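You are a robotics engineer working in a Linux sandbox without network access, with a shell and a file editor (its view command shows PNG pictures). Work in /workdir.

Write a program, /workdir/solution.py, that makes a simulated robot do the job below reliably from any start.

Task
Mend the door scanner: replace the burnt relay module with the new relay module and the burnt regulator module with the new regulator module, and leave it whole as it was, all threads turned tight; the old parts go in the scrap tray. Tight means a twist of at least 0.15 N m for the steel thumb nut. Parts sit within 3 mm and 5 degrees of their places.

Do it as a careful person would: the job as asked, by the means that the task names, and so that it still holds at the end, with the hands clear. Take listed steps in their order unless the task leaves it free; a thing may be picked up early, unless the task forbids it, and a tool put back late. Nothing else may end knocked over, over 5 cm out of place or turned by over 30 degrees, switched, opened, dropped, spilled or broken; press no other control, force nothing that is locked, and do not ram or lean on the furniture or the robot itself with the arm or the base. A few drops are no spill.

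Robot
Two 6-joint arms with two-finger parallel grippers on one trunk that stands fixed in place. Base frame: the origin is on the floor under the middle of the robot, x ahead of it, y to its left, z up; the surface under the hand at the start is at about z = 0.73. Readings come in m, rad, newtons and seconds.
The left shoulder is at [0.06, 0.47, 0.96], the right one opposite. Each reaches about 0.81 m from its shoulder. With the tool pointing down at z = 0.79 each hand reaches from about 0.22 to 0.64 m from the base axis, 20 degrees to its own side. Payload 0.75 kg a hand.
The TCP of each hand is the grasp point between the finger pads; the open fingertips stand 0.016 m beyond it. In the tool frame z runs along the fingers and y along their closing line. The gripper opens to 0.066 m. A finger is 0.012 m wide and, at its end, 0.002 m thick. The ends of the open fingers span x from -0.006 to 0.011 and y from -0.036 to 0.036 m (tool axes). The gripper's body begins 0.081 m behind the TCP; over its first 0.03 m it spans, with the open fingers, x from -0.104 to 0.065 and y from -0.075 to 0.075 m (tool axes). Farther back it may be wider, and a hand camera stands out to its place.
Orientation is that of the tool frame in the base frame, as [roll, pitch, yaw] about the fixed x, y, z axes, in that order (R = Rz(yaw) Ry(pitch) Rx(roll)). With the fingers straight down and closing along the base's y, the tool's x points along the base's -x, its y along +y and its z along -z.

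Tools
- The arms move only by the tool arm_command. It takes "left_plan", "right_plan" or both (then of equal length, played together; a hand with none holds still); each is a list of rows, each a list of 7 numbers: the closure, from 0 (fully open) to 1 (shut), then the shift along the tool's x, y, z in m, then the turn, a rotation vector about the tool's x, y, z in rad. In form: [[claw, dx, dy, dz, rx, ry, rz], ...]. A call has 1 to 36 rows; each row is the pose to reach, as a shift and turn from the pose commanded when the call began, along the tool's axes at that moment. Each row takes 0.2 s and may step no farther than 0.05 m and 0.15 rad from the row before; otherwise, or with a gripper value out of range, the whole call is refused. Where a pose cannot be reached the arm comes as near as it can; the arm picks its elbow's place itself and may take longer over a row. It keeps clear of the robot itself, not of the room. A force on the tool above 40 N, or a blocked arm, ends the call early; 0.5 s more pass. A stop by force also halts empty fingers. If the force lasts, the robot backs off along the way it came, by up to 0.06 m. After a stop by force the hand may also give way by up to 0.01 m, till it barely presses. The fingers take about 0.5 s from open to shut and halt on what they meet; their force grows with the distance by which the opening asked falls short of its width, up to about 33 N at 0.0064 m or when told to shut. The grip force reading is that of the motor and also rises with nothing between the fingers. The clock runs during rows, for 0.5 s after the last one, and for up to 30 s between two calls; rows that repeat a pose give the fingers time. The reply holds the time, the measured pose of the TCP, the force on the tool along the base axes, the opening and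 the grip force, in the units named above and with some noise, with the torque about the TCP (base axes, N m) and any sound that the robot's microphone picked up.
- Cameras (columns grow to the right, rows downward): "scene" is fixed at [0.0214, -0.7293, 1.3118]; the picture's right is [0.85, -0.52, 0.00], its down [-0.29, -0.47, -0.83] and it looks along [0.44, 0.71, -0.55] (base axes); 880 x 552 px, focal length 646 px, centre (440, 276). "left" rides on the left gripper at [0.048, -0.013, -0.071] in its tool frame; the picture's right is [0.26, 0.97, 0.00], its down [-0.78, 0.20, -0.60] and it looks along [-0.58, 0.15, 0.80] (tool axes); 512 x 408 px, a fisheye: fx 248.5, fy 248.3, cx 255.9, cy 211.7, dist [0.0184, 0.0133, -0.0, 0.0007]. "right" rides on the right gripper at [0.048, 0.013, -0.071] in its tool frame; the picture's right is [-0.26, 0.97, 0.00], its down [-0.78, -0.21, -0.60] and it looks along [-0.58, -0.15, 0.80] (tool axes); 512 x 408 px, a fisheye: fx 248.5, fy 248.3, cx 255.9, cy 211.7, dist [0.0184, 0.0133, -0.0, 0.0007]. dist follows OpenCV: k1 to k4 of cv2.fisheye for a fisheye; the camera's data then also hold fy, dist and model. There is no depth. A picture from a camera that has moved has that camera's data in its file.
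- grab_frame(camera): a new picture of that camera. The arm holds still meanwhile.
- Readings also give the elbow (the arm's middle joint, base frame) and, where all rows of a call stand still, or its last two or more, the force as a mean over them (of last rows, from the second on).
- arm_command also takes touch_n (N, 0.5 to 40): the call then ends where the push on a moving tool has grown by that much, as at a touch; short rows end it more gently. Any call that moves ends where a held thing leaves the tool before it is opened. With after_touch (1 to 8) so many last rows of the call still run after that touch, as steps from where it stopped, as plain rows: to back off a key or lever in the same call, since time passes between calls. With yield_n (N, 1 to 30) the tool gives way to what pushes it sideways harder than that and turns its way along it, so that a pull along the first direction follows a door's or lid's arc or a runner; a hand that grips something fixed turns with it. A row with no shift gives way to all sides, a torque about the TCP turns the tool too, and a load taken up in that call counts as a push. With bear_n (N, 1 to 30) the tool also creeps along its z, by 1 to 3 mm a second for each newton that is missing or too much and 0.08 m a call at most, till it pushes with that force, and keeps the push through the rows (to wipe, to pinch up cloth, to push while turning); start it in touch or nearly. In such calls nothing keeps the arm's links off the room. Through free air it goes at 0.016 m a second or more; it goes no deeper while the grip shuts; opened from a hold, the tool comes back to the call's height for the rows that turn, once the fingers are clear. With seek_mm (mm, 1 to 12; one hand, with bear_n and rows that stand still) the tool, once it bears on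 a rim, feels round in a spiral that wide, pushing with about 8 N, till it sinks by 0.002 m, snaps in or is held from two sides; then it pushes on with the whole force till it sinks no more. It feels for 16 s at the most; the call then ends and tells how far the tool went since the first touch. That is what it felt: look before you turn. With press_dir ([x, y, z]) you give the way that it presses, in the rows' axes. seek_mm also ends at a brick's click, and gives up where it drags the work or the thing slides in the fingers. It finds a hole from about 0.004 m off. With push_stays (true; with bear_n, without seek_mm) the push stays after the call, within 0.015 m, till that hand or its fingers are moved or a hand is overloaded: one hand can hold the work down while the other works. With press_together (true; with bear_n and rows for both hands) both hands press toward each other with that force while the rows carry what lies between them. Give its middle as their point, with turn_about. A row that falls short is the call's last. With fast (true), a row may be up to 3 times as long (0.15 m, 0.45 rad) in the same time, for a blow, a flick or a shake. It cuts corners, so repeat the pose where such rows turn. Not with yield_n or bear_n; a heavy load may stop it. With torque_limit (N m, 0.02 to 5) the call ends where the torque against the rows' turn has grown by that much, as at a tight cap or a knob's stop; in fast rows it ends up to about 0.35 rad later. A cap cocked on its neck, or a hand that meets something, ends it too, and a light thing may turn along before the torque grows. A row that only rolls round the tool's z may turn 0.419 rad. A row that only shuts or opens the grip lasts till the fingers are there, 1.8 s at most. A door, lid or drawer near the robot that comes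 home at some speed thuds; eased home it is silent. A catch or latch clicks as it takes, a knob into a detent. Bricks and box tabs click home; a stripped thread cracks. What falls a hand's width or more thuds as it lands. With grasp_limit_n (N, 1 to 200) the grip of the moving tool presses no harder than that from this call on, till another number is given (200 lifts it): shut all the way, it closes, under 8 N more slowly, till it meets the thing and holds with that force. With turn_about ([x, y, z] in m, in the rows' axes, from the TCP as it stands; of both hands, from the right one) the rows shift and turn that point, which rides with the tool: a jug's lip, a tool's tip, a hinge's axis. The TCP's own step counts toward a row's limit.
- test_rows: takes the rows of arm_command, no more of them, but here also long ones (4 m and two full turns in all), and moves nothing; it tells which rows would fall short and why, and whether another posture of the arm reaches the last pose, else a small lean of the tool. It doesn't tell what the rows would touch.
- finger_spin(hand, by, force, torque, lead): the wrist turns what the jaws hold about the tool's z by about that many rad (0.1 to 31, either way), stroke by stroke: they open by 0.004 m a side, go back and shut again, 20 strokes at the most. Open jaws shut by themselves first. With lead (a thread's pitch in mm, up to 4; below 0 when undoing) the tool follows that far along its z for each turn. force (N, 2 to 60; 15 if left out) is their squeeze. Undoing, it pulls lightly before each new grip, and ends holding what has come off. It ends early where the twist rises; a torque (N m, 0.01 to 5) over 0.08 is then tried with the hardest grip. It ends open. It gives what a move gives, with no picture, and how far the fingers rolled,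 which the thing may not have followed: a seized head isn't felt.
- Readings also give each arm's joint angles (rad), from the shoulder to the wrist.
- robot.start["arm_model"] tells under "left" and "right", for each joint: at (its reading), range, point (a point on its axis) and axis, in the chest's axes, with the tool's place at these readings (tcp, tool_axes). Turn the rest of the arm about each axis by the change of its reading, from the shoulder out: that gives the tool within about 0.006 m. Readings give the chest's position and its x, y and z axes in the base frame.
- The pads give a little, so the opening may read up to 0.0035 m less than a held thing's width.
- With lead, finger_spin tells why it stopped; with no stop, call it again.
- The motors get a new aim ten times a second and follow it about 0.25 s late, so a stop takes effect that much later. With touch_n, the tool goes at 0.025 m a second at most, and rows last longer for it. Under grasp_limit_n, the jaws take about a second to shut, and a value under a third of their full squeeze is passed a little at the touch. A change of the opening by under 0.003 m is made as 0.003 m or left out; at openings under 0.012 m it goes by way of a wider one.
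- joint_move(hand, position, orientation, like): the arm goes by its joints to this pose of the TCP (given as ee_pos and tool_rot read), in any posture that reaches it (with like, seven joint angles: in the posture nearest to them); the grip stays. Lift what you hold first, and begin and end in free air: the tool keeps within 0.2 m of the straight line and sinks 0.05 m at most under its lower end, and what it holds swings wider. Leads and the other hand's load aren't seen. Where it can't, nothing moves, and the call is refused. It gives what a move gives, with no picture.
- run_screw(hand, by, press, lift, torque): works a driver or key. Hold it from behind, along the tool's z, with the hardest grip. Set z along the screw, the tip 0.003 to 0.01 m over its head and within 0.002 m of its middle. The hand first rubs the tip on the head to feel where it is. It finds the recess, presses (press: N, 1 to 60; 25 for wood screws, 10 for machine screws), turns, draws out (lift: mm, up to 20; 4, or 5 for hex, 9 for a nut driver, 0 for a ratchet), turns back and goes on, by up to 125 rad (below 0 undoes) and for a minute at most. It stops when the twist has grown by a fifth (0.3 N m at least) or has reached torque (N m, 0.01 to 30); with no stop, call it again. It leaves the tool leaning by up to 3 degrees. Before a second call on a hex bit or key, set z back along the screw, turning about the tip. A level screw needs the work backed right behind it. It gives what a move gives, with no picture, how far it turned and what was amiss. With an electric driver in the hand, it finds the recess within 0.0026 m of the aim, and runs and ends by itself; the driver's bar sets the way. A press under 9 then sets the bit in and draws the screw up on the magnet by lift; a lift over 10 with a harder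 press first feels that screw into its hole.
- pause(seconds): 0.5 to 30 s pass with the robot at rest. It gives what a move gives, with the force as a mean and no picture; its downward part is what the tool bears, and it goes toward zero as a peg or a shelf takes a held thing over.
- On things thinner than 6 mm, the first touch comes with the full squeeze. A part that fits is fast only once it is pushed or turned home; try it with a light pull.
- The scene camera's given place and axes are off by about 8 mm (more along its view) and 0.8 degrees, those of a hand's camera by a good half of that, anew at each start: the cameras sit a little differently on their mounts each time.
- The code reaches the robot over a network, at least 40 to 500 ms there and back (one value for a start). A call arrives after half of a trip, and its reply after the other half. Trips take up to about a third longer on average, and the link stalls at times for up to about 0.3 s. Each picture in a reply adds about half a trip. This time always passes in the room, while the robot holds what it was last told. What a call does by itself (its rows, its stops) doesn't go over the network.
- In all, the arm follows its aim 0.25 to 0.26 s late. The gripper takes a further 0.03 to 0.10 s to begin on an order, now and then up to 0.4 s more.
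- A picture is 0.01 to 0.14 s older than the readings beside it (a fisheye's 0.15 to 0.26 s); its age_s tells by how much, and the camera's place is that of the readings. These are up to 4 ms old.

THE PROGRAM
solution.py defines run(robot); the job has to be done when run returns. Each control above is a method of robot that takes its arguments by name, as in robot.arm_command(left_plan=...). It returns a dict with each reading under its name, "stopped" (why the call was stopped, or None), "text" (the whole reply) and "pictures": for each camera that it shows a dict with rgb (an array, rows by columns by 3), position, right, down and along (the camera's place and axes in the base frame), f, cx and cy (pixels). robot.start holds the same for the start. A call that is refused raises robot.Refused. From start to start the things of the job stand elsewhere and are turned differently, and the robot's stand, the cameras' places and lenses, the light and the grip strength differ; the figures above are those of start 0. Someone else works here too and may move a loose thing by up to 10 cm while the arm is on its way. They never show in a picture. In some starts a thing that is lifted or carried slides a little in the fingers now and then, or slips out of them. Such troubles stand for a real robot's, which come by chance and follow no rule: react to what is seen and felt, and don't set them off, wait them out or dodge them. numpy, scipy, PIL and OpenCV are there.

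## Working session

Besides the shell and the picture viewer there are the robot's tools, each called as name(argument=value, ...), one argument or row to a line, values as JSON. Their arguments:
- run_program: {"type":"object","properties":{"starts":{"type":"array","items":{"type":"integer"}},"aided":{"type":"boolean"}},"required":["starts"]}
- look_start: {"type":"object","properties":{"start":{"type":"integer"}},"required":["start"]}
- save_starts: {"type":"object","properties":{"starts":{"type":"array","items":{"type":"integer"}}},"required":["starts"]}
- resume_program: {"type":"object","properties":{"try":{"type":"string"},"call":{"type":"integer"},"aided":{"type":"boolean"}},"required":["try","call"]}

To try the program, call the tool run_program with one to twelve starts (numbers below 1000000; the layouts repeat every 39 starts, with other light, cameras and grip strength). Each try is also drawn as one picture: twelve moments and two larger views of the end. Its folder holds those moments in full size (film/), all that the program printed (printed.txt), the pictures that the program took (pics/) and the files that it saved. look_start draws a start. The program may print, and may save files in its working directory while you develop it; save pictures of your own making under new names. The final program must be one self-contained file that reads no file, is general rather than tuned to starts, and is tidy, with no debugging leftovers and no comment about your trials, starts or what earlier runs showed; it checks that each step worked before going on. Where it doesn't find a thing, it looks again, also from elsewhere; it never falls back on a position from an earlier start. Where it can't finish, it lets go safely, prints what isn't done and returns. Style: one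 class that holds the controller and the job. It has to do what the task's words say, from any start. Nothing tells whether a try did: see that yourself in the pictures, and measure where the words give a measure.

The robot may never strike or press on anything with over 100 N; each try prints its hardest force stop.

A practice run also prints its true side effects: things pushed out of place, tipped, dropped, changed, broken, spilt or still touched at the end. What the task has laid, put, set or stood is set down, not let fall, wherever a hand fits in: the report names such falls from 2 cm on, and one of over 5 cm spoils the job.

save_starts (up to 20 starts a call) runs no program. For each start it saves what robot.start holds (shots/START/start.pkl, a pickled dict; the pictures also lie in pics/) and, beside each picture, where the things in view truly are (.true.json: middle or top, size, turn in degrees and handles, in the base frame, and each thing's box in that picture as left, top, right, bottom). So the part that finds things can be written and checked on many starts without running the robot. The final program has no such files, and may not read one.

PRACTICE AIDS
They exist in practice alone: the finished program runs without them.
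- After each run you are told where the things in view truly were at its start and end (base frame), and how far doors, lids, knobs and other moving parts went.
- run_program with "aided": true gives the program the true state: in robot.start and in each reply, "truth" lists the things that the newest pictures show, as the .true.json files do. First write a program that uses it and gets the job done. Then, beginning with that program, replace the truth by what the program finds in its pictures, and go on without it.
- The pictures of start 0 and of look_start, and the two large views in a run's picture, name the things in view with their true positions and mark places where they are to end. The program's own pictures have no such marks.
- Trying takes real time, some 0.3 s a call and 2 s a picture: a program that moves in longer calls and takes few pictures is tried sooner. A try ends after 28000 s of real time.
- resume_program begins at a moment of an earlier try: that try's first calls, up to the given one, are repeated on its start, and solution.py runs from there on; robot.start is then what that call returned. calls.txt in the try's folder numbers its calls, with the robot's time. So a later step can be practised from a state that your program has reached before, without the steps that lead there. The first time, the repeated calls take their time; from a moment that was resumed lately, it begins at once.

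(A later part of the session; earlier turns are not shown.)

```bash
cd /workdir; cat src/4_job.py
```

```text
    # Finding things

    def hand_near(self, place):
        return min(self.hands, key=lambda hand: np.linalg.norm(place[:2] - hand.arm.points[1, :2]))

    def look_over(self, hand, place, height, roll):
        """Look from this height over a place on the board, or from as near to it as the hand gets."""
        shoulder = hand.arm.points[1]
        way = np.r_[place[:2] - shoulder[:2], 0]
        reach = np.sqrt(0.575 ** 2 - (BOARD_TOP + height - WRIST[2] - shoulder[2]) ** 2)
        point = standing(shoulder + unit(way) * np.clip(np.linalg.norm(way), 0.25, reach), 0, BOARD_TOP + height)[:3, 3]
        self.make_way_for(hand)
        hand.opening = OPEN
        self.travel(hand, self.upright(hand, point, roll))
        view = self.look(hand)
        self.see_fingers(view)
        return view

    def seek(self, places=()):
        """Look for all lost things, first over the given places and then over the whole board."""
        sweep = [(x, side * y) for x, y in ((0.38, 0.16), (0.36, 0.34), (0.5, 0.2), (0.28, 0.1)) for side in (1, -1)]
        for roll, place in product((0, 2.0), [*places, *np.array(sweep)]):
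            lost = [thing for thing in self.things.values() if thing.lost]
            if not lost:
                return
            view = self.look_over(self.hand_near(place), place, 0.17, roll)
            for thing in lost:
                self.find(view, thing)
        lost = [thing.name for thing in self.things.values() if thing.lost]
        if lost:
            raise RuntimeError(f"can't find the {' or the '.join(lost)}")

    def survey(self):
        """Find the scanner, the tray and the new modules, and choose a work place that both arms reach."""
        for hand in self.hands:
            self.see_fingers(self.view_of(hand, self.robot.grab_frame(camera=hand.name)["pictures"][hand.name]))
            self.rest(hand)
        self.seek()
        self.calibrate(self.hand_near(self.pose(self.scanner)[:3, 3]))
        self.home = self.pose(self.scanner)
        self.work_place = standing((max(WORK_X, self.home[0, 3] + BOARD[0, 0] + 0.03), 0))

    def calibrate(self, hand):
        """Learn an arm's errors by looking at the scanner from three sides."""
        seen = 0
        for height, roll in ((0.15, 0), (0.13, 1.5), (0.13, -1.5), (0.17, 0.7), (0.17, -0.7)):
            view = self.look_over(hand, self.pose(self.scanner)[:3, 3], height, roll)
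            seen += (seen and self.see(view, self.scanner)) or self.find(view, self.scanner)
            if seen == 3:
                return
        raise RuntimeError(f"the {hand.name} camera doesn't make out the scanner")

    def confirm(self, view, thing):
        """Make sure that a thing is where it should be, allowing for a small shift."""
        carrier = thing.parent or thing
        for shift in (0.001, 0.006):
            self.loosen(carrier, shift * FLAT)
            if self.see(view, carrier):
                return
        carrier.lost = True
        raise RuntimeError(f"the {carrier.name} isn't where it was")

    def inspect(self, thing):
        """Take a close look at a module on the board and settle which way round it lies."""
        place = self.pose(thing)[:3, 3]
        view = self.look_over(self.hand_near(place), place, 0.07, 0)
        self.confirm(view, thing)
        _, pose = self.either_way(view, thing, self.pose(thing), [0.002, 0.002, 0.002, 0.03, 0.03, 0.03])
        if pose[:3, 0] @ self.pose(thing)[:3, 0] < 0:
            self.attach(thing, None, pose, np.array([0.003, 0.003, 0.003, 0.05, 0.05, 0.05]))
            self.confirm(view, thing)

    def scanner_is_down(self, hand):
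        share, pose = self.match(self.look(hand), self.scanner, self.pose(self.scanner), [0.003, 0.003, 0.003, 0.05, 0.05, 0.04])
        return share > SURE and apply(pose, [(0, -0.066, 0), (0, 0.066, 0)])[:, 2].max() < BOARD_TOP + 0.005

    # Planning

    def way_of_scanner(self):
        """Boxes round the scanner on its way between its own place and the work place."""
        way = difference(self.work_place, self.pose(self.scanner))
        return [bounds(self.bodies(self.scanner, moved(self.pose(self.scanner), share * way[:3], share * way[3:])))
                for share in np.linspace(0, 1, 6)]

    def free_place(self, thing, hands):
        """A pose on the board for a thing, with room for the fingers, in reach of one of these hands."""
        (x0, y0), (x1, y1) = BOARD + self.home[:2, 3]
        places = np.array(list(product(np.arange(x0, x1, 0.005), np.arange(y0, y1, 0.005), [BOARD_TOP])))
        taken = [bounds(self.bodies(each)) for each in self.things.values() if each.parent is None and each is not thing]
        taken += self.way_of_scanner()
        larger = [self.things[name] for name in ("cover", "coil board", "clamp")]
        for each in [one for one in larger if one.parent is self.scanner and thing.name.endswith("nut")] + [thing]:
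            low, high = bounds([(each.solids, np.eye(4))])
            box = places + low, places + high
            room = np.min([gap_between(box, other) - 0.025 - 0.35 * max(high[2], other[1][2] - BOARD_TOP)
                           for other in taken], 0)
            room = np.minimum(room, np.minimum(box[0][:, :2] - (x0, y0), (x1, y1) - box[1][:, :2]).min(1))
            reach = np.min([np.linalg.norm((places - hand.arm.points[1])[:, :2], axis=1)
                            for hand in (hands if each is thing else self.hands)], 0)
            room = np.minimum(room, np.minimum(0.57 - reach, reach - 0.26))
            if high[2] > 0.045:
                under_wrists = apply(self.work_place, [(-0.04, -0.27, 0), (0.04, 0.27, 0)])
                room = np.minimum(room, gap_between(box, under_wrists))
            cost = np.linalg.norm(places - self.work_place[:3, 3], axis=1) - 2 * np.minimum(room, 0.01) - 50 * np.minimum(room, 0)
            best = cost.argmin()
            taken.append((box[0][best], box[1][best]))
        if room[best] < -0.02:
            raise RuntimeError(f"no room on the board for the {thing.name}")
        return standing(places[best])

    def grasp_for(self, thing, goal, yaws=(np.pi / 2, -np.pi / 2), lean=0.45):
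        """The hand, and its pose in the thing's frame, that best reaches the thing both where it is and at a goal."""
        options, others = [], self.others(thing, self.scanner if thing.parent or thing.mouth * 0 else thing)
        own = [(hand_solids(min(thing.width + 0.02, OPEN)), np.eye(4))]
        for hand, yaw, tilt in product(self.hands, yaws, np.arange(-lean, lean + 0.01, 0.15)):
            grasp = grasp_at(thing.hold, yaw, tilt)
            poses = [self.pose(thing) @ grasp, goal @ grasp]
            reach = max(np.linalg.norm(stretch(hand.arm, pose)) for pose in poses)
            roll = np.inf if reach > 0.582 else max(abs(self.posture(hand, pose)[5]) for pose in poses)
            if roll < 2.9:
                crowding = max(0, self.overlap(own, poses[:1], others, 2 * MM))
                cost = abs(tilt) + 0.3 * abs(np.cos(yaw)) + 0.02 * roll + 12 * max(0, reach - 0.565) + 30 * crowding
                options.append((cost, hand, grasp))
        return min(options, key=lambda option: option[0])[1:] if options else (None, None)

    # Handling

    def pick(self, hand, thing, grasp):
        hand.opening = min(thing.width + 0.02, OPEN)
        self.travel(hand, raised(self.pose(thing) @ grasp, 0.05))
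        self.confirm(self.look(hand), thing)
        self.go(hand, raised(self.pose(thing) @ grasp, 0.025))
        self.confirm(self.look(hand), thing)
        self.settle(hand, raised(self.pose(thing) @ grasp, 0.003), near=0.001)
        self.settle(hand, self.pose(thing) @ grasp)
        self.grip(hand, 0)
        if not -0.003 < hand.width - thing.width < (0.003 if abs(grasp[0, 1]) > 0.5 else 0.02):
            raise RuntimeError(f"the fingers missed the {thing.name}")

    def take(self, hand, thing, grasp):
        self.attach(thing, hand, inverse(grasp), IN_HAND, np.zeros(3))

    def see_held(self, view, thing):
        """Measure how a thing sits in the fingers, allowing for it having slid."""
        for slide in (0.3, 4):
            self.loosen(thing, slide * IN_HAND * [1, 0.2, 1, 0.2, 1, 0.2], np.zeros(3))
            if self.see(view, thing):
                return True
        return False

    def release(self, hand, thing, parent, local):
        self.attach(thing, parent, local, (0.002 if parent is None else 0.0004) * FLAT)
        self.grip(hand, hand.width + 0.018)
        self.go(hand, raised(self.pose(hand), 0.03), pace=0.01)

    def set_down(self, hand, thing, place):
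        """Carry a held thing to a place, lower it till it stands and let go."""
        self.travel(hand, place @ inverse(thing.local))
        self.see_held(self.look(hand), thing)
        self.settle(hand, raised(place, 0.002) @ inverse(thing.local), near=0.0015)
        self.sink(hand, self.pose(thing)[2, 3] - place[2, 3] + 0.0005)
        pose = self.pose(thing)
        self.release(hand, thing, None, standing(pose[:3, 3], yaw_of(pose), place[2, 3]))

    def move(self, thing, place, **options):
        hand, grasp = self.grasp_for(thing, place, **options)
        if hand is None:
            raise RuntimeError(f"the {thing.name} is out of reach")
        self.make_way_for(hand)
        self.pick(hand, thing, grasp)
        self.take(hand, thing, grasp)
        self.set_down(hand, thing, place)
        self.confirm(self.look(hand), thing)

    def put_aside(self, thing):
        """Move a module to a free place on its own side, taking it by any two faces."""
        self.inspect(thing)
        place = self.free_place(thing, [self.hand_near(self.pose(thing)[:3, 3])])
        self.move(thing, place, yaws=np.arange(4) * np.pi / 2, lean=0.75)

    def enter(self, hand, thing, seat):
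        """Bring a held thing over its seat on the scanner and feel it onto its studs or into its sockets."""
        mouth = frame((0, 0, thing.mouth)) @ seat
        for shift in ((0.06 * (thing.name == "cover"), 0, 0.02), (0, 0, 0.008)):
            (self.travel if shift[2] > 0.01 else self.go)(hand, self.pose(self.scanner) @ frame(shift) @ mouth @ inverse(thing.local))
            view = self.look(hand)
            if not self.see_held(view, thing):
                raise RuntimeError(f"the camera doesn't make out the held {thing.name}")
            self.loosen(self.scanner, 0.001 * FLAT)
            self.see(view, self.scanner)
            if shift[0]:
                self.travel(hand, self.pose(self.scanner) @ mouth @ inverse(thing.local))
        ends = np.array([(0, -1, 0), (0, 1, 0)]) * 0.8 * thing.solids[0, 5]
        for number in range(12):
            aside = max(0, number - 1) ** 0.5 * 0.0007 * np.array([np.cos(2.4 * number), np.sin(2.4 * number), 0])
            slant = forward(hand.arm, hand.angles)[1][:3, 1]
            goal = moved(self.pose(self.scanner) @ mouth, aside + 0.002 * slant / slant[2])
            self.settle(hand, goal @ inverse(thing.local), near=0.0005, point=thing.local[:3, 3])
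            self.sink(hand, self.pose(thing)[2, 3] - goal[2, 3] + 0.0065)
            view = self.look(hand)
            self.see_held(view, thing)
            if apply(self.pose(thing), ends)[:, 2].max() < BOARD_TOP + mouth[2, 3] - 0.002:
                return
            self.loosen(self.scanner, 0.0005 * FLAT)
            self.see(view, self.scanner)
        raise RuntimeError(f"the {thing.name} doesn't go in")

    # The steps of the job

    def clear_way(self):
        for name in ("new relay", "new regulator"):
            box = bounds(self.bodies(self.things[name]))
            gaps = [gap_between(box, other) for other in self.way_of_scanner()]
            if min(gaps[1:]) < 0.018 or gaps[-1] < 0.04:
                self.put_aside(self.things[name])

    def bring_scanner(self):
        self.clear_way()
        self.move(self.scanner, self.work_place)

    def return_scanner(self):
        self.move(self.scanner, self.home)

    def on_nut(self, hand, nut, roll, rise=0.0):
        return self.upright(hand, apply(self.pose(nut), nut.hold + rise * UP), roll)

    def grip_nut(self, hand, nut, roll, squeeze):
        """Take a new hold of a nut on its stud, with the wrist at this roll."""
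        if hand.opening == 0:
            self.grip(hand, 0.036)
        self.go(hand, self.on_nut(hand, nut, roll))
        self.confirm(self.look(hand), nut)
        self.settle(hand, self.on_nut(hand, nut, roll), near=0.0008)
        self.grip(hand, 0, squeeze)
        if abs(hand.width - nut.width) > 0.002:
            raise RuntimeError(f"the fingers missed the {nut.name}")

    def turn_nut(self, hand, nut, roll, **options):
        """Roll the wrist to this angle with the nut, following its thread."""
        start = hand.angles[5]
        reply = self.go(hand, self.on_nut(hand, nut, roll, (start - roll) * PITCH / (2 * np.pi)), free=False, **options)
        height = nut.local[2, 3] + (start - hand.angles[5]) * PITCH / (2 * np.pi)
        nut.local[2, 3] = np.clip(height, nut.seat[2, 3], nut.seat[2, 3] + THREAD)
        return reply

    def come_to_nut(self, hand, nut, roll):
        self.make_way_for(hand)
        hand.opening = 0.04
        self.travel(hand, self.on_nut(hand, nut, roll, 0.03))
        self.confirm(self.look(hand), nut)
        self.settle(hand, self.on_nut(hand, nut, roll, 0.014), near=0.0015)

    def take_off_nut(self, nut):
        if nut.parent is None:
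            return
        hand = self.hand_near(self.pose(nut)[:3, 3])
        self.come_to_nut(hand, nut, ROLL)
        self.grip_nut(hand, nut, ROLL, FIRM)
        self.turn_nut(hand, nut, ROLL - 0.8, sweep=0.06)
        self.turn_nut(hand, nut, -ROLL)
        while nut.local[2, 3] < nut.seat[2, 3] + THREAD:
            self.grip_nut(hand, nut, ROLL, LIGHT)
            self.turn_nut(hand, nut, -ROLL)
        self.grip_nut(hand, nut, ROLL, FIRM)
        self.turn_nut(hand, nut, 0)
        on_stud, gripped = nut.local, self.pose(hand)
        self.take(hand, nut, frame(nut.hold, DOWN))
        self.go(hand, raised(gripped, 0.012), pace=0.004, free=False)
        if not self.scanner_is_down(hand):
            self.go(hand, gripped, pace=0.004, free=False)
            self.attach(nut, self.scanner, raised(on_stud, -PITCH), np.zeros(6))
            raise RuntimeError(f"the {nut.name} is still on its thread")
        place = self.free_place(nut, [hand])[:3, 3]
        self.set_down(hand, nut, self.upright(hand, place, 0) @ frame(axes=DOWN))
        self.confirm(self.look(hand), nut)

    def take_off(self, thing):
        if thing.parent is not None:
            self.move(thing, self.free_place(thing, self.hands))

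    def leaning(self, hand, point):
        """A grasp across the scanner that leans to the hand's own side and so leaves room for the other hand."""
        return grasp_at(point, hand.side * np.pi / 2, -LEAN * hand.side * hand.side) 

    def hold_down(self, hand, y):
        """Press the back plate on the board with the fingertips, on both sides of its circuit board."""
        touch = self.leaning(hand, np.array([0, y, 0.006]))
        self.make_way_for(hand)
        hand.opening = 0.057
        self.travel(hand, raised(self.pose(self.scanner) @ touch, 0.04))
        self.confirm(self.look(hand), self.scanner)
        self.settle(hand, raised(self.pose(self.scanner) @ touch, 0.004), near=0.001)
        for force in (0, 8, 16):
            self.go(hand, raised(self.pose(self.scanner) @ touch, -0.002), pace=0.003, free=False, lift=-force)

    def pull(self, hand, holder, thing):
        """Draw a module out of its sockets while the other hand holds the scanner down."""
        self.hold_down(holder, thing.seat[1, 3] + 0.05 * holder.side)
        grasp = self.leaning(hand, thing.hold + 0.001 * UP)
        self.pick(hand, thing, grasp)
        gripped = self.pose(hand)
        for force in range(0, 16, 2):
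            reply = self.go(hand, raised(gripped, 0.004), free=False, lift=force)
            if "pop" in reply.get("heard", "") or self.pose(hand)[2, 3] > gripped[2, 3] + 0.006:
                break
        self.take(hand, thing, grasp)
        self.go(hand, raised(gripped, 0.025), pace=0.008, free=False)
        if not self.scanner_is_down(hand):
            self.go(hand, gripped, pace=0.005, free=False)
            self.attach(thing, self.scanner, thing.seat, np.zeros(6))
            raise RuntimeError(f"the {thing.name} doesn't come out")

    def scrap(self, thing, offset):
        hand = self.hand_near(self.pose(self.tray)[:3, 3])
        holder = self.hands[hand is self.hands[0]]
        self.confirm(self.look_over(hand, self.pose(self.tray)[:3, 3], 0.13, 0), self.tray)
        self.pull(hand, holder, thing)
        place = self.pose(self.tray) @ frame((0, offset, 0.004))
        self.set_down(hand, thing, place)
        self.rest(holder)

    def plug_in(self, thing):
        self.inspect(thing)
        hand, grasp = self.grasp_for(thing, self.pose(self.scanner) @ thing.seat)
        if hand is None:
            self.put_aside(thing)
            hand, grasp = self.grasp_for(thing, self.pose(self.scanner) @ thing.seat)
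        self.make_way_for(hand)
        self.pick(hand, thing, grasp)
        self.take(hand, thing, grasp)
        self.enter(hand, thing, thing.seat)
        goal, snapped = self.pose(self.scanner) @ thing.seat @ inverse(thing.local), False
        for force in range(0, 30, 4):
            reply = self.go(hand, raised(goal, -0.001), free=False, lift=-force)
            if snapped:
                break
            snapped = "snap" in reply.get("heard", "")
        self.go(hand, goal, free=False)
        if not snapped:
            raise RuntimeError(f"the {thing.name} didn't snap in")
        self.release(hand, thing, self.scanner, thing.seat)

    def put_on(self, thing):
        hand, grasp = self.grasp_for(thing, self.pose(self.scanner) @ thing.seat)
        self.make_way_for(hand)
        self.pick(hand, thing, grasp)
        self.take(hand, thing, grasp)
        self.enter(hand, thing, thing.seat)
        self.go(hand, raised(self.pose(self.scanner) @ thing.seat, -0.001) @ inverse(thing.local), pace=0.005, free=False)
        self.see_held(self.look(hand), thing)
        if self.pose(thing)[2, 3] > BOARD_TOP + thing.seat[2, 3] + 0.003:
            raise RuntimeError(f"the {thing.name} sticks on the studs")
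        self.release(hand, thing, self.scanner, thing.seat)

    def screw_on(self, nut):
        hand = self.hand_near(apply(self.pose(self.scanner), nut.seat[:3, 3]))
        if nut.parent is None:
            grasp = frame(nut.hold, DOWN)
            nut.local = self.upright(hand, nut.local[:3, 3], 0) @ frame(axes=DOWN)
            self.make_way_for(hand)
            self.pick(hand, nut, grasp)
            self.take(hand, nut, grasp)
            stud = self.pose(self.scanner) @ nut.seat
            seat = inverse(self.pose(self.scanner)) @ self.upright(hand, stud[:3, 3], -ROLL) @ frame(axes=DOWN)
            self.enter(hand, nut, seat)
            self.attach(nut, self.scanner, raised(nut.seat, THREAD), np.zeros(6))
            self.go(hand, self.on_nut(hand, nut, -ROLL, -0.001), free=False)
            self.turn_nut(hand, nut, ROLL, lift=-2)
        else:
            self.come_to_nut(hand, nut, -ROLL)
        while nut.local[2, 3] > nut.seat[2, 3] + 1.1 * PITCH:
            self.grip_nut(hand, nut, -ROLL, LIGHT)
            self.turn_nut(hand, nut, ROLL)
        self.tighten(hand, nut)
        self.grip(hand, 0.04)
        self.go(hand, raised(self.pose(hand), 0.03))

    def tighten(self, hand, nut):
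        """Turn a nut slowly till it bears, and on in small steps till the twist is well over tight, friction apart."""
        for _ in range(4):
            self.grip_nut(hand, nut, -ROLL, FIRM)
            if self.turn_nut(hand, nut, ROLL, sweep=0.12, torque_limit=0.12)["stopped"]:
                break
        self.grip_nut(hand, nut, -1, FIRM)
        twists = [0]
        for _ in range(20):
            self.turn_nut(hand, nut, hand.angles[5] + 0.03 + twists[-1] / STIFFNESS[5], lift=-3)
            behind = solve(hand.arm, hand.command, hand.angles)[5] - hand.angles[5] - hand.lag[5].sum()
            twists.append(behind * STIFFNESS[5])
            if min(twists[-2:]) > 1.8 * TIGHT:
                return
        if max(twists) < 1.4 * TIGHT:
            raise RuntimeError(f"the {nut.name} doesn't get tight")

    def steps(self):
        things = self.things
        nuts = [things["left nut"], things["right nut"]]
        stack = [things[name] for name in ("cover", "coil board", "clamp")]
        yield "find the parts", self.survey
        yield "bring the scanner within reach", self.bring_scanner
        for hand in self.hands:
            yield f"calibrate the {hand.name} arm", self.calibrate, hand
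        for nut in nuts:
            yield f"take off the {nut.name}", self.take_off_nut, nut
        for thing in stack:
            yield f"take off the {thing.name}", self.take_off, thing
        for name, offset in (("relay", 0.033), ("regulator", -0.033)):
            yield f"put the burnt {name} in the tray", self.scrap, things[f"burnt {name}"], offset
            yield f"plug in the new {name}", self.plug_in, things[f"new {name}"]
        for thing in reversed(stack):
            yield f"put the {thing.name} back", self.put_on, thing
        for nut in nuts:
            yield f"screw the {nut.name} tight", self.screw_on, nut
        yield "put the scanner back in its place", self.return_scanner

    def free_hands(self):
        """Set down what the hands hold and take them out of the way."""
        for hand in sorted(self.hands, key=lambda each: each.opening):
            thing = self.held(hand)
            if thing and hand.width < thing.width - 0.004:
                pose = self.pose(thing)
                self.attach(thing, None, standing(pose[:3, 3], yaw_of(pose)), np.zeros(6))
                thing.lost = True
            elif thing:
                place = standing(self.pose(thing)[:3, 3]) if thing is self.scanner else self.free_place(thing, [hand])
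                self.set_down(hand, thing, place)
            self.grip(hand, max(hand.opening, hand.width + 0.018))
            self.go(hand, raised(self.pose(hand), 0.03), pace=0.01)
        for hand in self.hands:
            self.rest(hand)

    def attempt(self, step, *arguments):
        for number in range(5):
            try:
                if number:
                    self.free_hands()
                    self.seek([self.pose(thing)[:3, 3] for thing in self.things.values() if thing.lost and self.home is not None])
                step(*arguments)
                return True
            except (RuntimeError, self.robot.Refused) as trouble:
                print(f"Trouble: {trouble}")
        return False

    def mend(self):
        steps = list(self.steps())
        while steps and self.attempt(*steps[0][1:]):
            steps.pop(0)
        self.attempt(self.free_hands)
        print("Not done: " + "; ".join(step[0] for step in steps) if steps else "The scanner is mended.")


def run(robot):
    Mender(robot).mend()
```

```bash
cd /workdir; cat tools/dev.py | head -120; echo ------; cat tools/dbg.py; echo -----; cat tools/mont.py; echo ----; head -60 solution.py; ls runs; ls runs/020_start2; df -h /workdir; du -sh runs
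```

```text
import numpy as np, pickle, time
from scipy.spatial.transform import Rotation as Rot
np.set_printoptions(precision=4,suppress=True,linewidth=160)
def rpy(a): return Rot.from_euler('xyz',a).as_matrix()
def rv(v): return Rot.from_rotvec(v).as_matrix()
def lg(R): return Rot.from_matrix(R).as_rotvec()
DOWN=np.diag([-1.,1,-1])
def Rz(a): return rv([0,0,a])
class Rec:
    """Wraps the robot and logs each call."""
    def __init__(s,robot):
        s._r=robot; s.start=robot.start; s.Refused=robot.Refused; s.log=[('start',{},s._strip(robot.start))]; s.n=0; s.snap=None; s.snaps={}
    def _strip(s,r):
        d=dict(r); d['pictures']={c:dict(p) for c,p in r.get('pictures',{}).items()}; return d
    def __getattr__(s,name):
        f=getattr(s._r,name)
        def g(**k):
            if s.snap and name=='grab_frame': s.snaps[s.n+1]=s.snap()
            r=f(**k); s.n+=1; s.log.append((name,k,s._strip(r))); return r
        return g
    def save(s): pickle.dump(s.log,open('log.pkl','wb')); pickle.dump(s.snaps,open('snaps.pkl','wb'))
class Arm:
    def __init__(s,robot,hand):
        s.r=robot; s.h=hand; s.take(robot.start); s.cp=s.p.copy(); s.cR=s.R.copy(); s.g=0 if s.w>0.064 else 1
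    def take(s,r):
        s.last=r; h=s.h
        s.p=np.array(r[h+'_ee_pos']); s.R=rpy(r[h+'_tool_rot']); s.w=r[h+'_width']; s.F=np.array(r[h+'_wrist_force']); s.q=np.array(r[h+'_joint angles']); s.T=np.array(r[h+'_wrist_torque'])
        return r
    def row(s,p,R,g): return [float(g),*map(float,s.cR.T@(p-s.cp)),*map(float,lg(s.cR.T@R))]
    def path(s,poses,g=None,**k):
        if g is not None: s.g=g
        r=s.r.arm_command(**{s.h+'_plan':[s.row(p,R,s.g) for p,R in poses]},**k); s.take(r)
        s.cp,s.cR=np.array(poses[-1][0],float),poses[-1][1]
        if r['stopped']: print('STOP',r['stopped']); s.cp,s.cR=s.p.copy(),s.R.copy()
        return r
    def go(s,p,R=None,g=None,step=0.03,rstep=0.14,hold=0,**k):
        R=s.cR if R is None else R; p=np.array(p,float); w=lg(s.cR.T@R)
        n=int(max(1,np.ceil(np.linalg.norm(p-s.cp)/step),np.ceil(np.linalg.norm(w)/rstep)))
        return s.path([(s.cp+(p-s.cp)*t,s.cR@rv(w*t)) for t in list(np.arange(1,n+1)/n)+[1]*hold],g,**k)
    def pic(s): return s.r.grab_frame(camera=s.h)
    def show(s,tag=''):
        print(tag,'p',s.p,'err mm',np.round((s.p-s.cp)*1e3,1),'deg',np.round(np.degrees(lg(s.R@s.cR.T)),2),'F',s.F,'T',s.T,'w',s.w)
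------
from geo import *
from types import SimpleNamespace as NS
import pickle
from mont import montage
np.set_printoptions(precision=4,suppress=True,linewidth=170)
def campose(pic): return frame(pic['position'],Rotation.from_matrix(np.array([pic['right'],pic['down'],pic['along']]).T).as_matrix())
def mkview(pic,clear=None):
    rgb=pic['rgb'].astype(np.float32); h,w=rgb.shape[:2]
    c=np.zeros((h,w),np.uint8); c[4:-4,4:-4]=1
    if pic.get('model')=='fisheye':
        Y,X=np.mgrid[:h,:w]; c[np.hypot(X-pic['cx'],Y-pic['cy'])>272]=0
    if clear is not None: c&=clear
    return NS(rgb=rgb,lens=pic,pose=campose(pic),clear=c)
def pics(log,cam):
    out=[];last=log[0][2]
    for i,(n,k,r) in enumerate(log):
        if 'left_ee_pos' in r: last=r
        if cam in r['pictures']: out.append((i,r['pictures'][cam],last))
    return out
def toolpose(r,h): return frame(r[h+'_ee_pos'],Rotation.from_euler('xyz',r[h+'_tool_rot']).as_matrix())
def draw(view,bodies,others=[],S=3,crop=True,im=None,meas=True,pad=15):
    if im is None: im=cv2.resize(view.rgb[:,:,::-1].astype(np.uint8),None,fx=S,fy=S,interpolation=cv2.INTER_CUBIC)
    e=edges_seen(view,bodies,others,0.012)
    if len(e['points'])==0: return im
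    px=project(view.lens,apply(inverse(view.pose),e['points'])); off,cl=measure(view,e,px,2)
    for p,o,c in zip(px,off,cl):
        col=(0,255,0) if (c>0.4 and abs(o)<1) else (0,0,255)
        cv2.circle(im,tuple(np.round(((p+0.5)*S-0.5)*16).astype(int)),16,col,-1,cv2.LINE_AA,4)
    if crop:
        a=np.maximum(px.min(0)-pad,0)*S; b=(px.max(0)+pad)*S
        im=im[int(a[1]):int(b[1]),int(a[0]):int(b[0])]
    return im
def ortho(view,T,xr,yr,z=0,res=0.2):
    """picture right = -y, picture down = -x of frame T (mm)"""
    xs=np.arange(xr[1],xr[0],-res); ys=np.arange(yr[1],yr[0],-res); Y,X=np.meshgrid(ys,xs)
    P=apply(T,np.c_[X.ravel(),Y.ravel(),0*X.ravel()+z]*MM)
    uv=project(view.lens,apply(inverse(view.pose),P)).reshape(*X.shape,2).astype(np.float32)
    return np.clip(cv2.remap(view.rgb[:,:,::-1].copy(),uv[...,0],uv[...,1],cv2.INTER_CUBIC),0,255).astype(np.uint8)
def ticks(im,xr,yr,res=0.2,step=10):
    im=im.copy()
    for y in range(int(np.ceil(yr[0]/step))*step,int(yr[1]),step):
        u=int(round((yr[1]-y)/res)); cv2.line(im,(u,0),(u,8),(0,255,255),1); cv2.line(im,(u,im.shape[0]-8),(u,im.shape[0]),(0,255,255),1); cv2.putText(im,str(y),(u-10,im.shape[0]-12),0,0.35,(0,255,255),1)
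        for x in range(int(np.ceil(xr[0]/step))*step,int(xr[1]),step): cv2.circle(im,(u,int(round((xr[1]-x)/res))),1,(0,255,255),-1)
    for x in range(int(np.ceil(xr[0]/step))*step,int(xr[1]),step):
        v=int(round((xr[1]-x)/res)); cv2.putText(im,str(x),(2,v+4),0,0.35,(0,255,255),1)
    return im
def fitbox(im,w,h):
    s=min(w/im.shape[1],h/im.shape[0]); im=cv2.resize(im,None,fx=s,fy=s,interpolation=cv2.INTER_AREA if s<1 else cv2.INTER_CUBIC)
    o=np.zeros((h,w,3),np.uint8); o[:im.shape[0],:im.shape[1]]=im[:h,:w]; return o
def sheet(ims,cols,w,h,out='/workdir/view/m1.png',labels=None): montage([fitbox(i,w,h) for i in ims],cols,w,out,labels)
-----
import sys,cv2,numpy as np
def montage(files,cols,w,out,labels=None):
    ims=[]
    for i,f in enumerate(files):
        im=cv2.imread(f) if isinstance(f,str) else f
        h=int(im.shape[0]*w/im.shape[1]); im=cv2.resize(im,(w,h),interpolation=cv2.INTER_AREA if w<im.shape[1] else cv2.INTER_CUBIC)
        lab=labels[i] if labels else (f if isinstance(f,str) else str(i))
        cv2.putText(im,lab[-32:],(3,14),0,0.45,(0,255,255),1)
        ims.append(im)
    H=max(i.shape[0] for i in ims)
    ims=[np.pad(i,((0,H-i.shape[0]),(0,0),(0,0))) for i in ims]
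    while len(ims)%cols: ims.append(np.zeros_like(ims[0]))
    cv2.imwrite(out,np.vstack([np.hstack(ims[i:i+cols]) for i in range(0,len(ims),cols)]))
if __name__=='__main__':
    montage(sys.argv[4:],int(sys.argv[2]),int(sys.argv[3]),sys.argv[1])
----
import sys; sys.path.insert(0,'/workdir/tools')
from ex import *
def job(C,robot):
    L,H=C.hands; P,K,N1,N2,CO,CL,O1,O2,A,B=C.things
    for t,y in ((N1,-.066),(N2,.066)):
        C.attach(t,P,np.zeros(6),frame([0,y,.060]))
    for t,y in ((N1,-.066),(N2,.066)):
        at=lambda z,o=(0,0): apply(C.pose(P),[o[0],y+o[1],z])
        H.closure=.45
        C.go(H,tips(at(.10),Rz(0.7)@DOWN)); spin(C,H,apply(C.pose(H),PAD),-1.0); R=upright(C,H)
        C.loosen(P,0.002*FLAT); print('place',C.see(C.look(H),P),show(C,P))
        C.settle(H,tips(at(.08),R)); print('place',C.see(C.look(H),P),show(C,P))
        C.settle(H,tips(at(.063),R)); C.grip(H,0,grasp_limit_n=200)
        for sign,n in ((-1,24),(1,24),(-1,24)):
          for k in range(n):
            r=C.send(H,[nudge(np.r_[0,0,0,0,0,sign*.025],at(0))@H.command]*3); print(k,H.angles[5].round(3),lag(H)[5],H.torque[2],H.width,heard(r),end=' ')
            if k%3==2: C.look(H); print([e[1] for e in truth_of(last(C),'nut')],truth_of(last(C),'plate'),end='')
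            print()
        C.grip(H,.04); C.go(H,moved(C.pose(H),[0,0,.05])); C.loosen(P,0.004*FLAT,at(0)); print('place',C.see(C.look(H),P),show(C,P))
run=wrap(job,'/workdir/runs/019_start2/state.pkl')
002_start1
004_start0
005_start2
006_start13
006_start2
006_start5
007_start2
008_start2
009_start2
010_start2
011_start2
012_start2
013_start2
014_start2
015_start2
016_start2
017_start2
018_start2
019_start2
020_start2
calls.txt
film
film.png
log.pkl
pics
printed.txt
snaps.pkl
solution.py
state.pkl
Filesystem      Size  Used Avail Use% Mounted on
/dev/vda        252G  2.1G   80G   3% /
492M	runs
```

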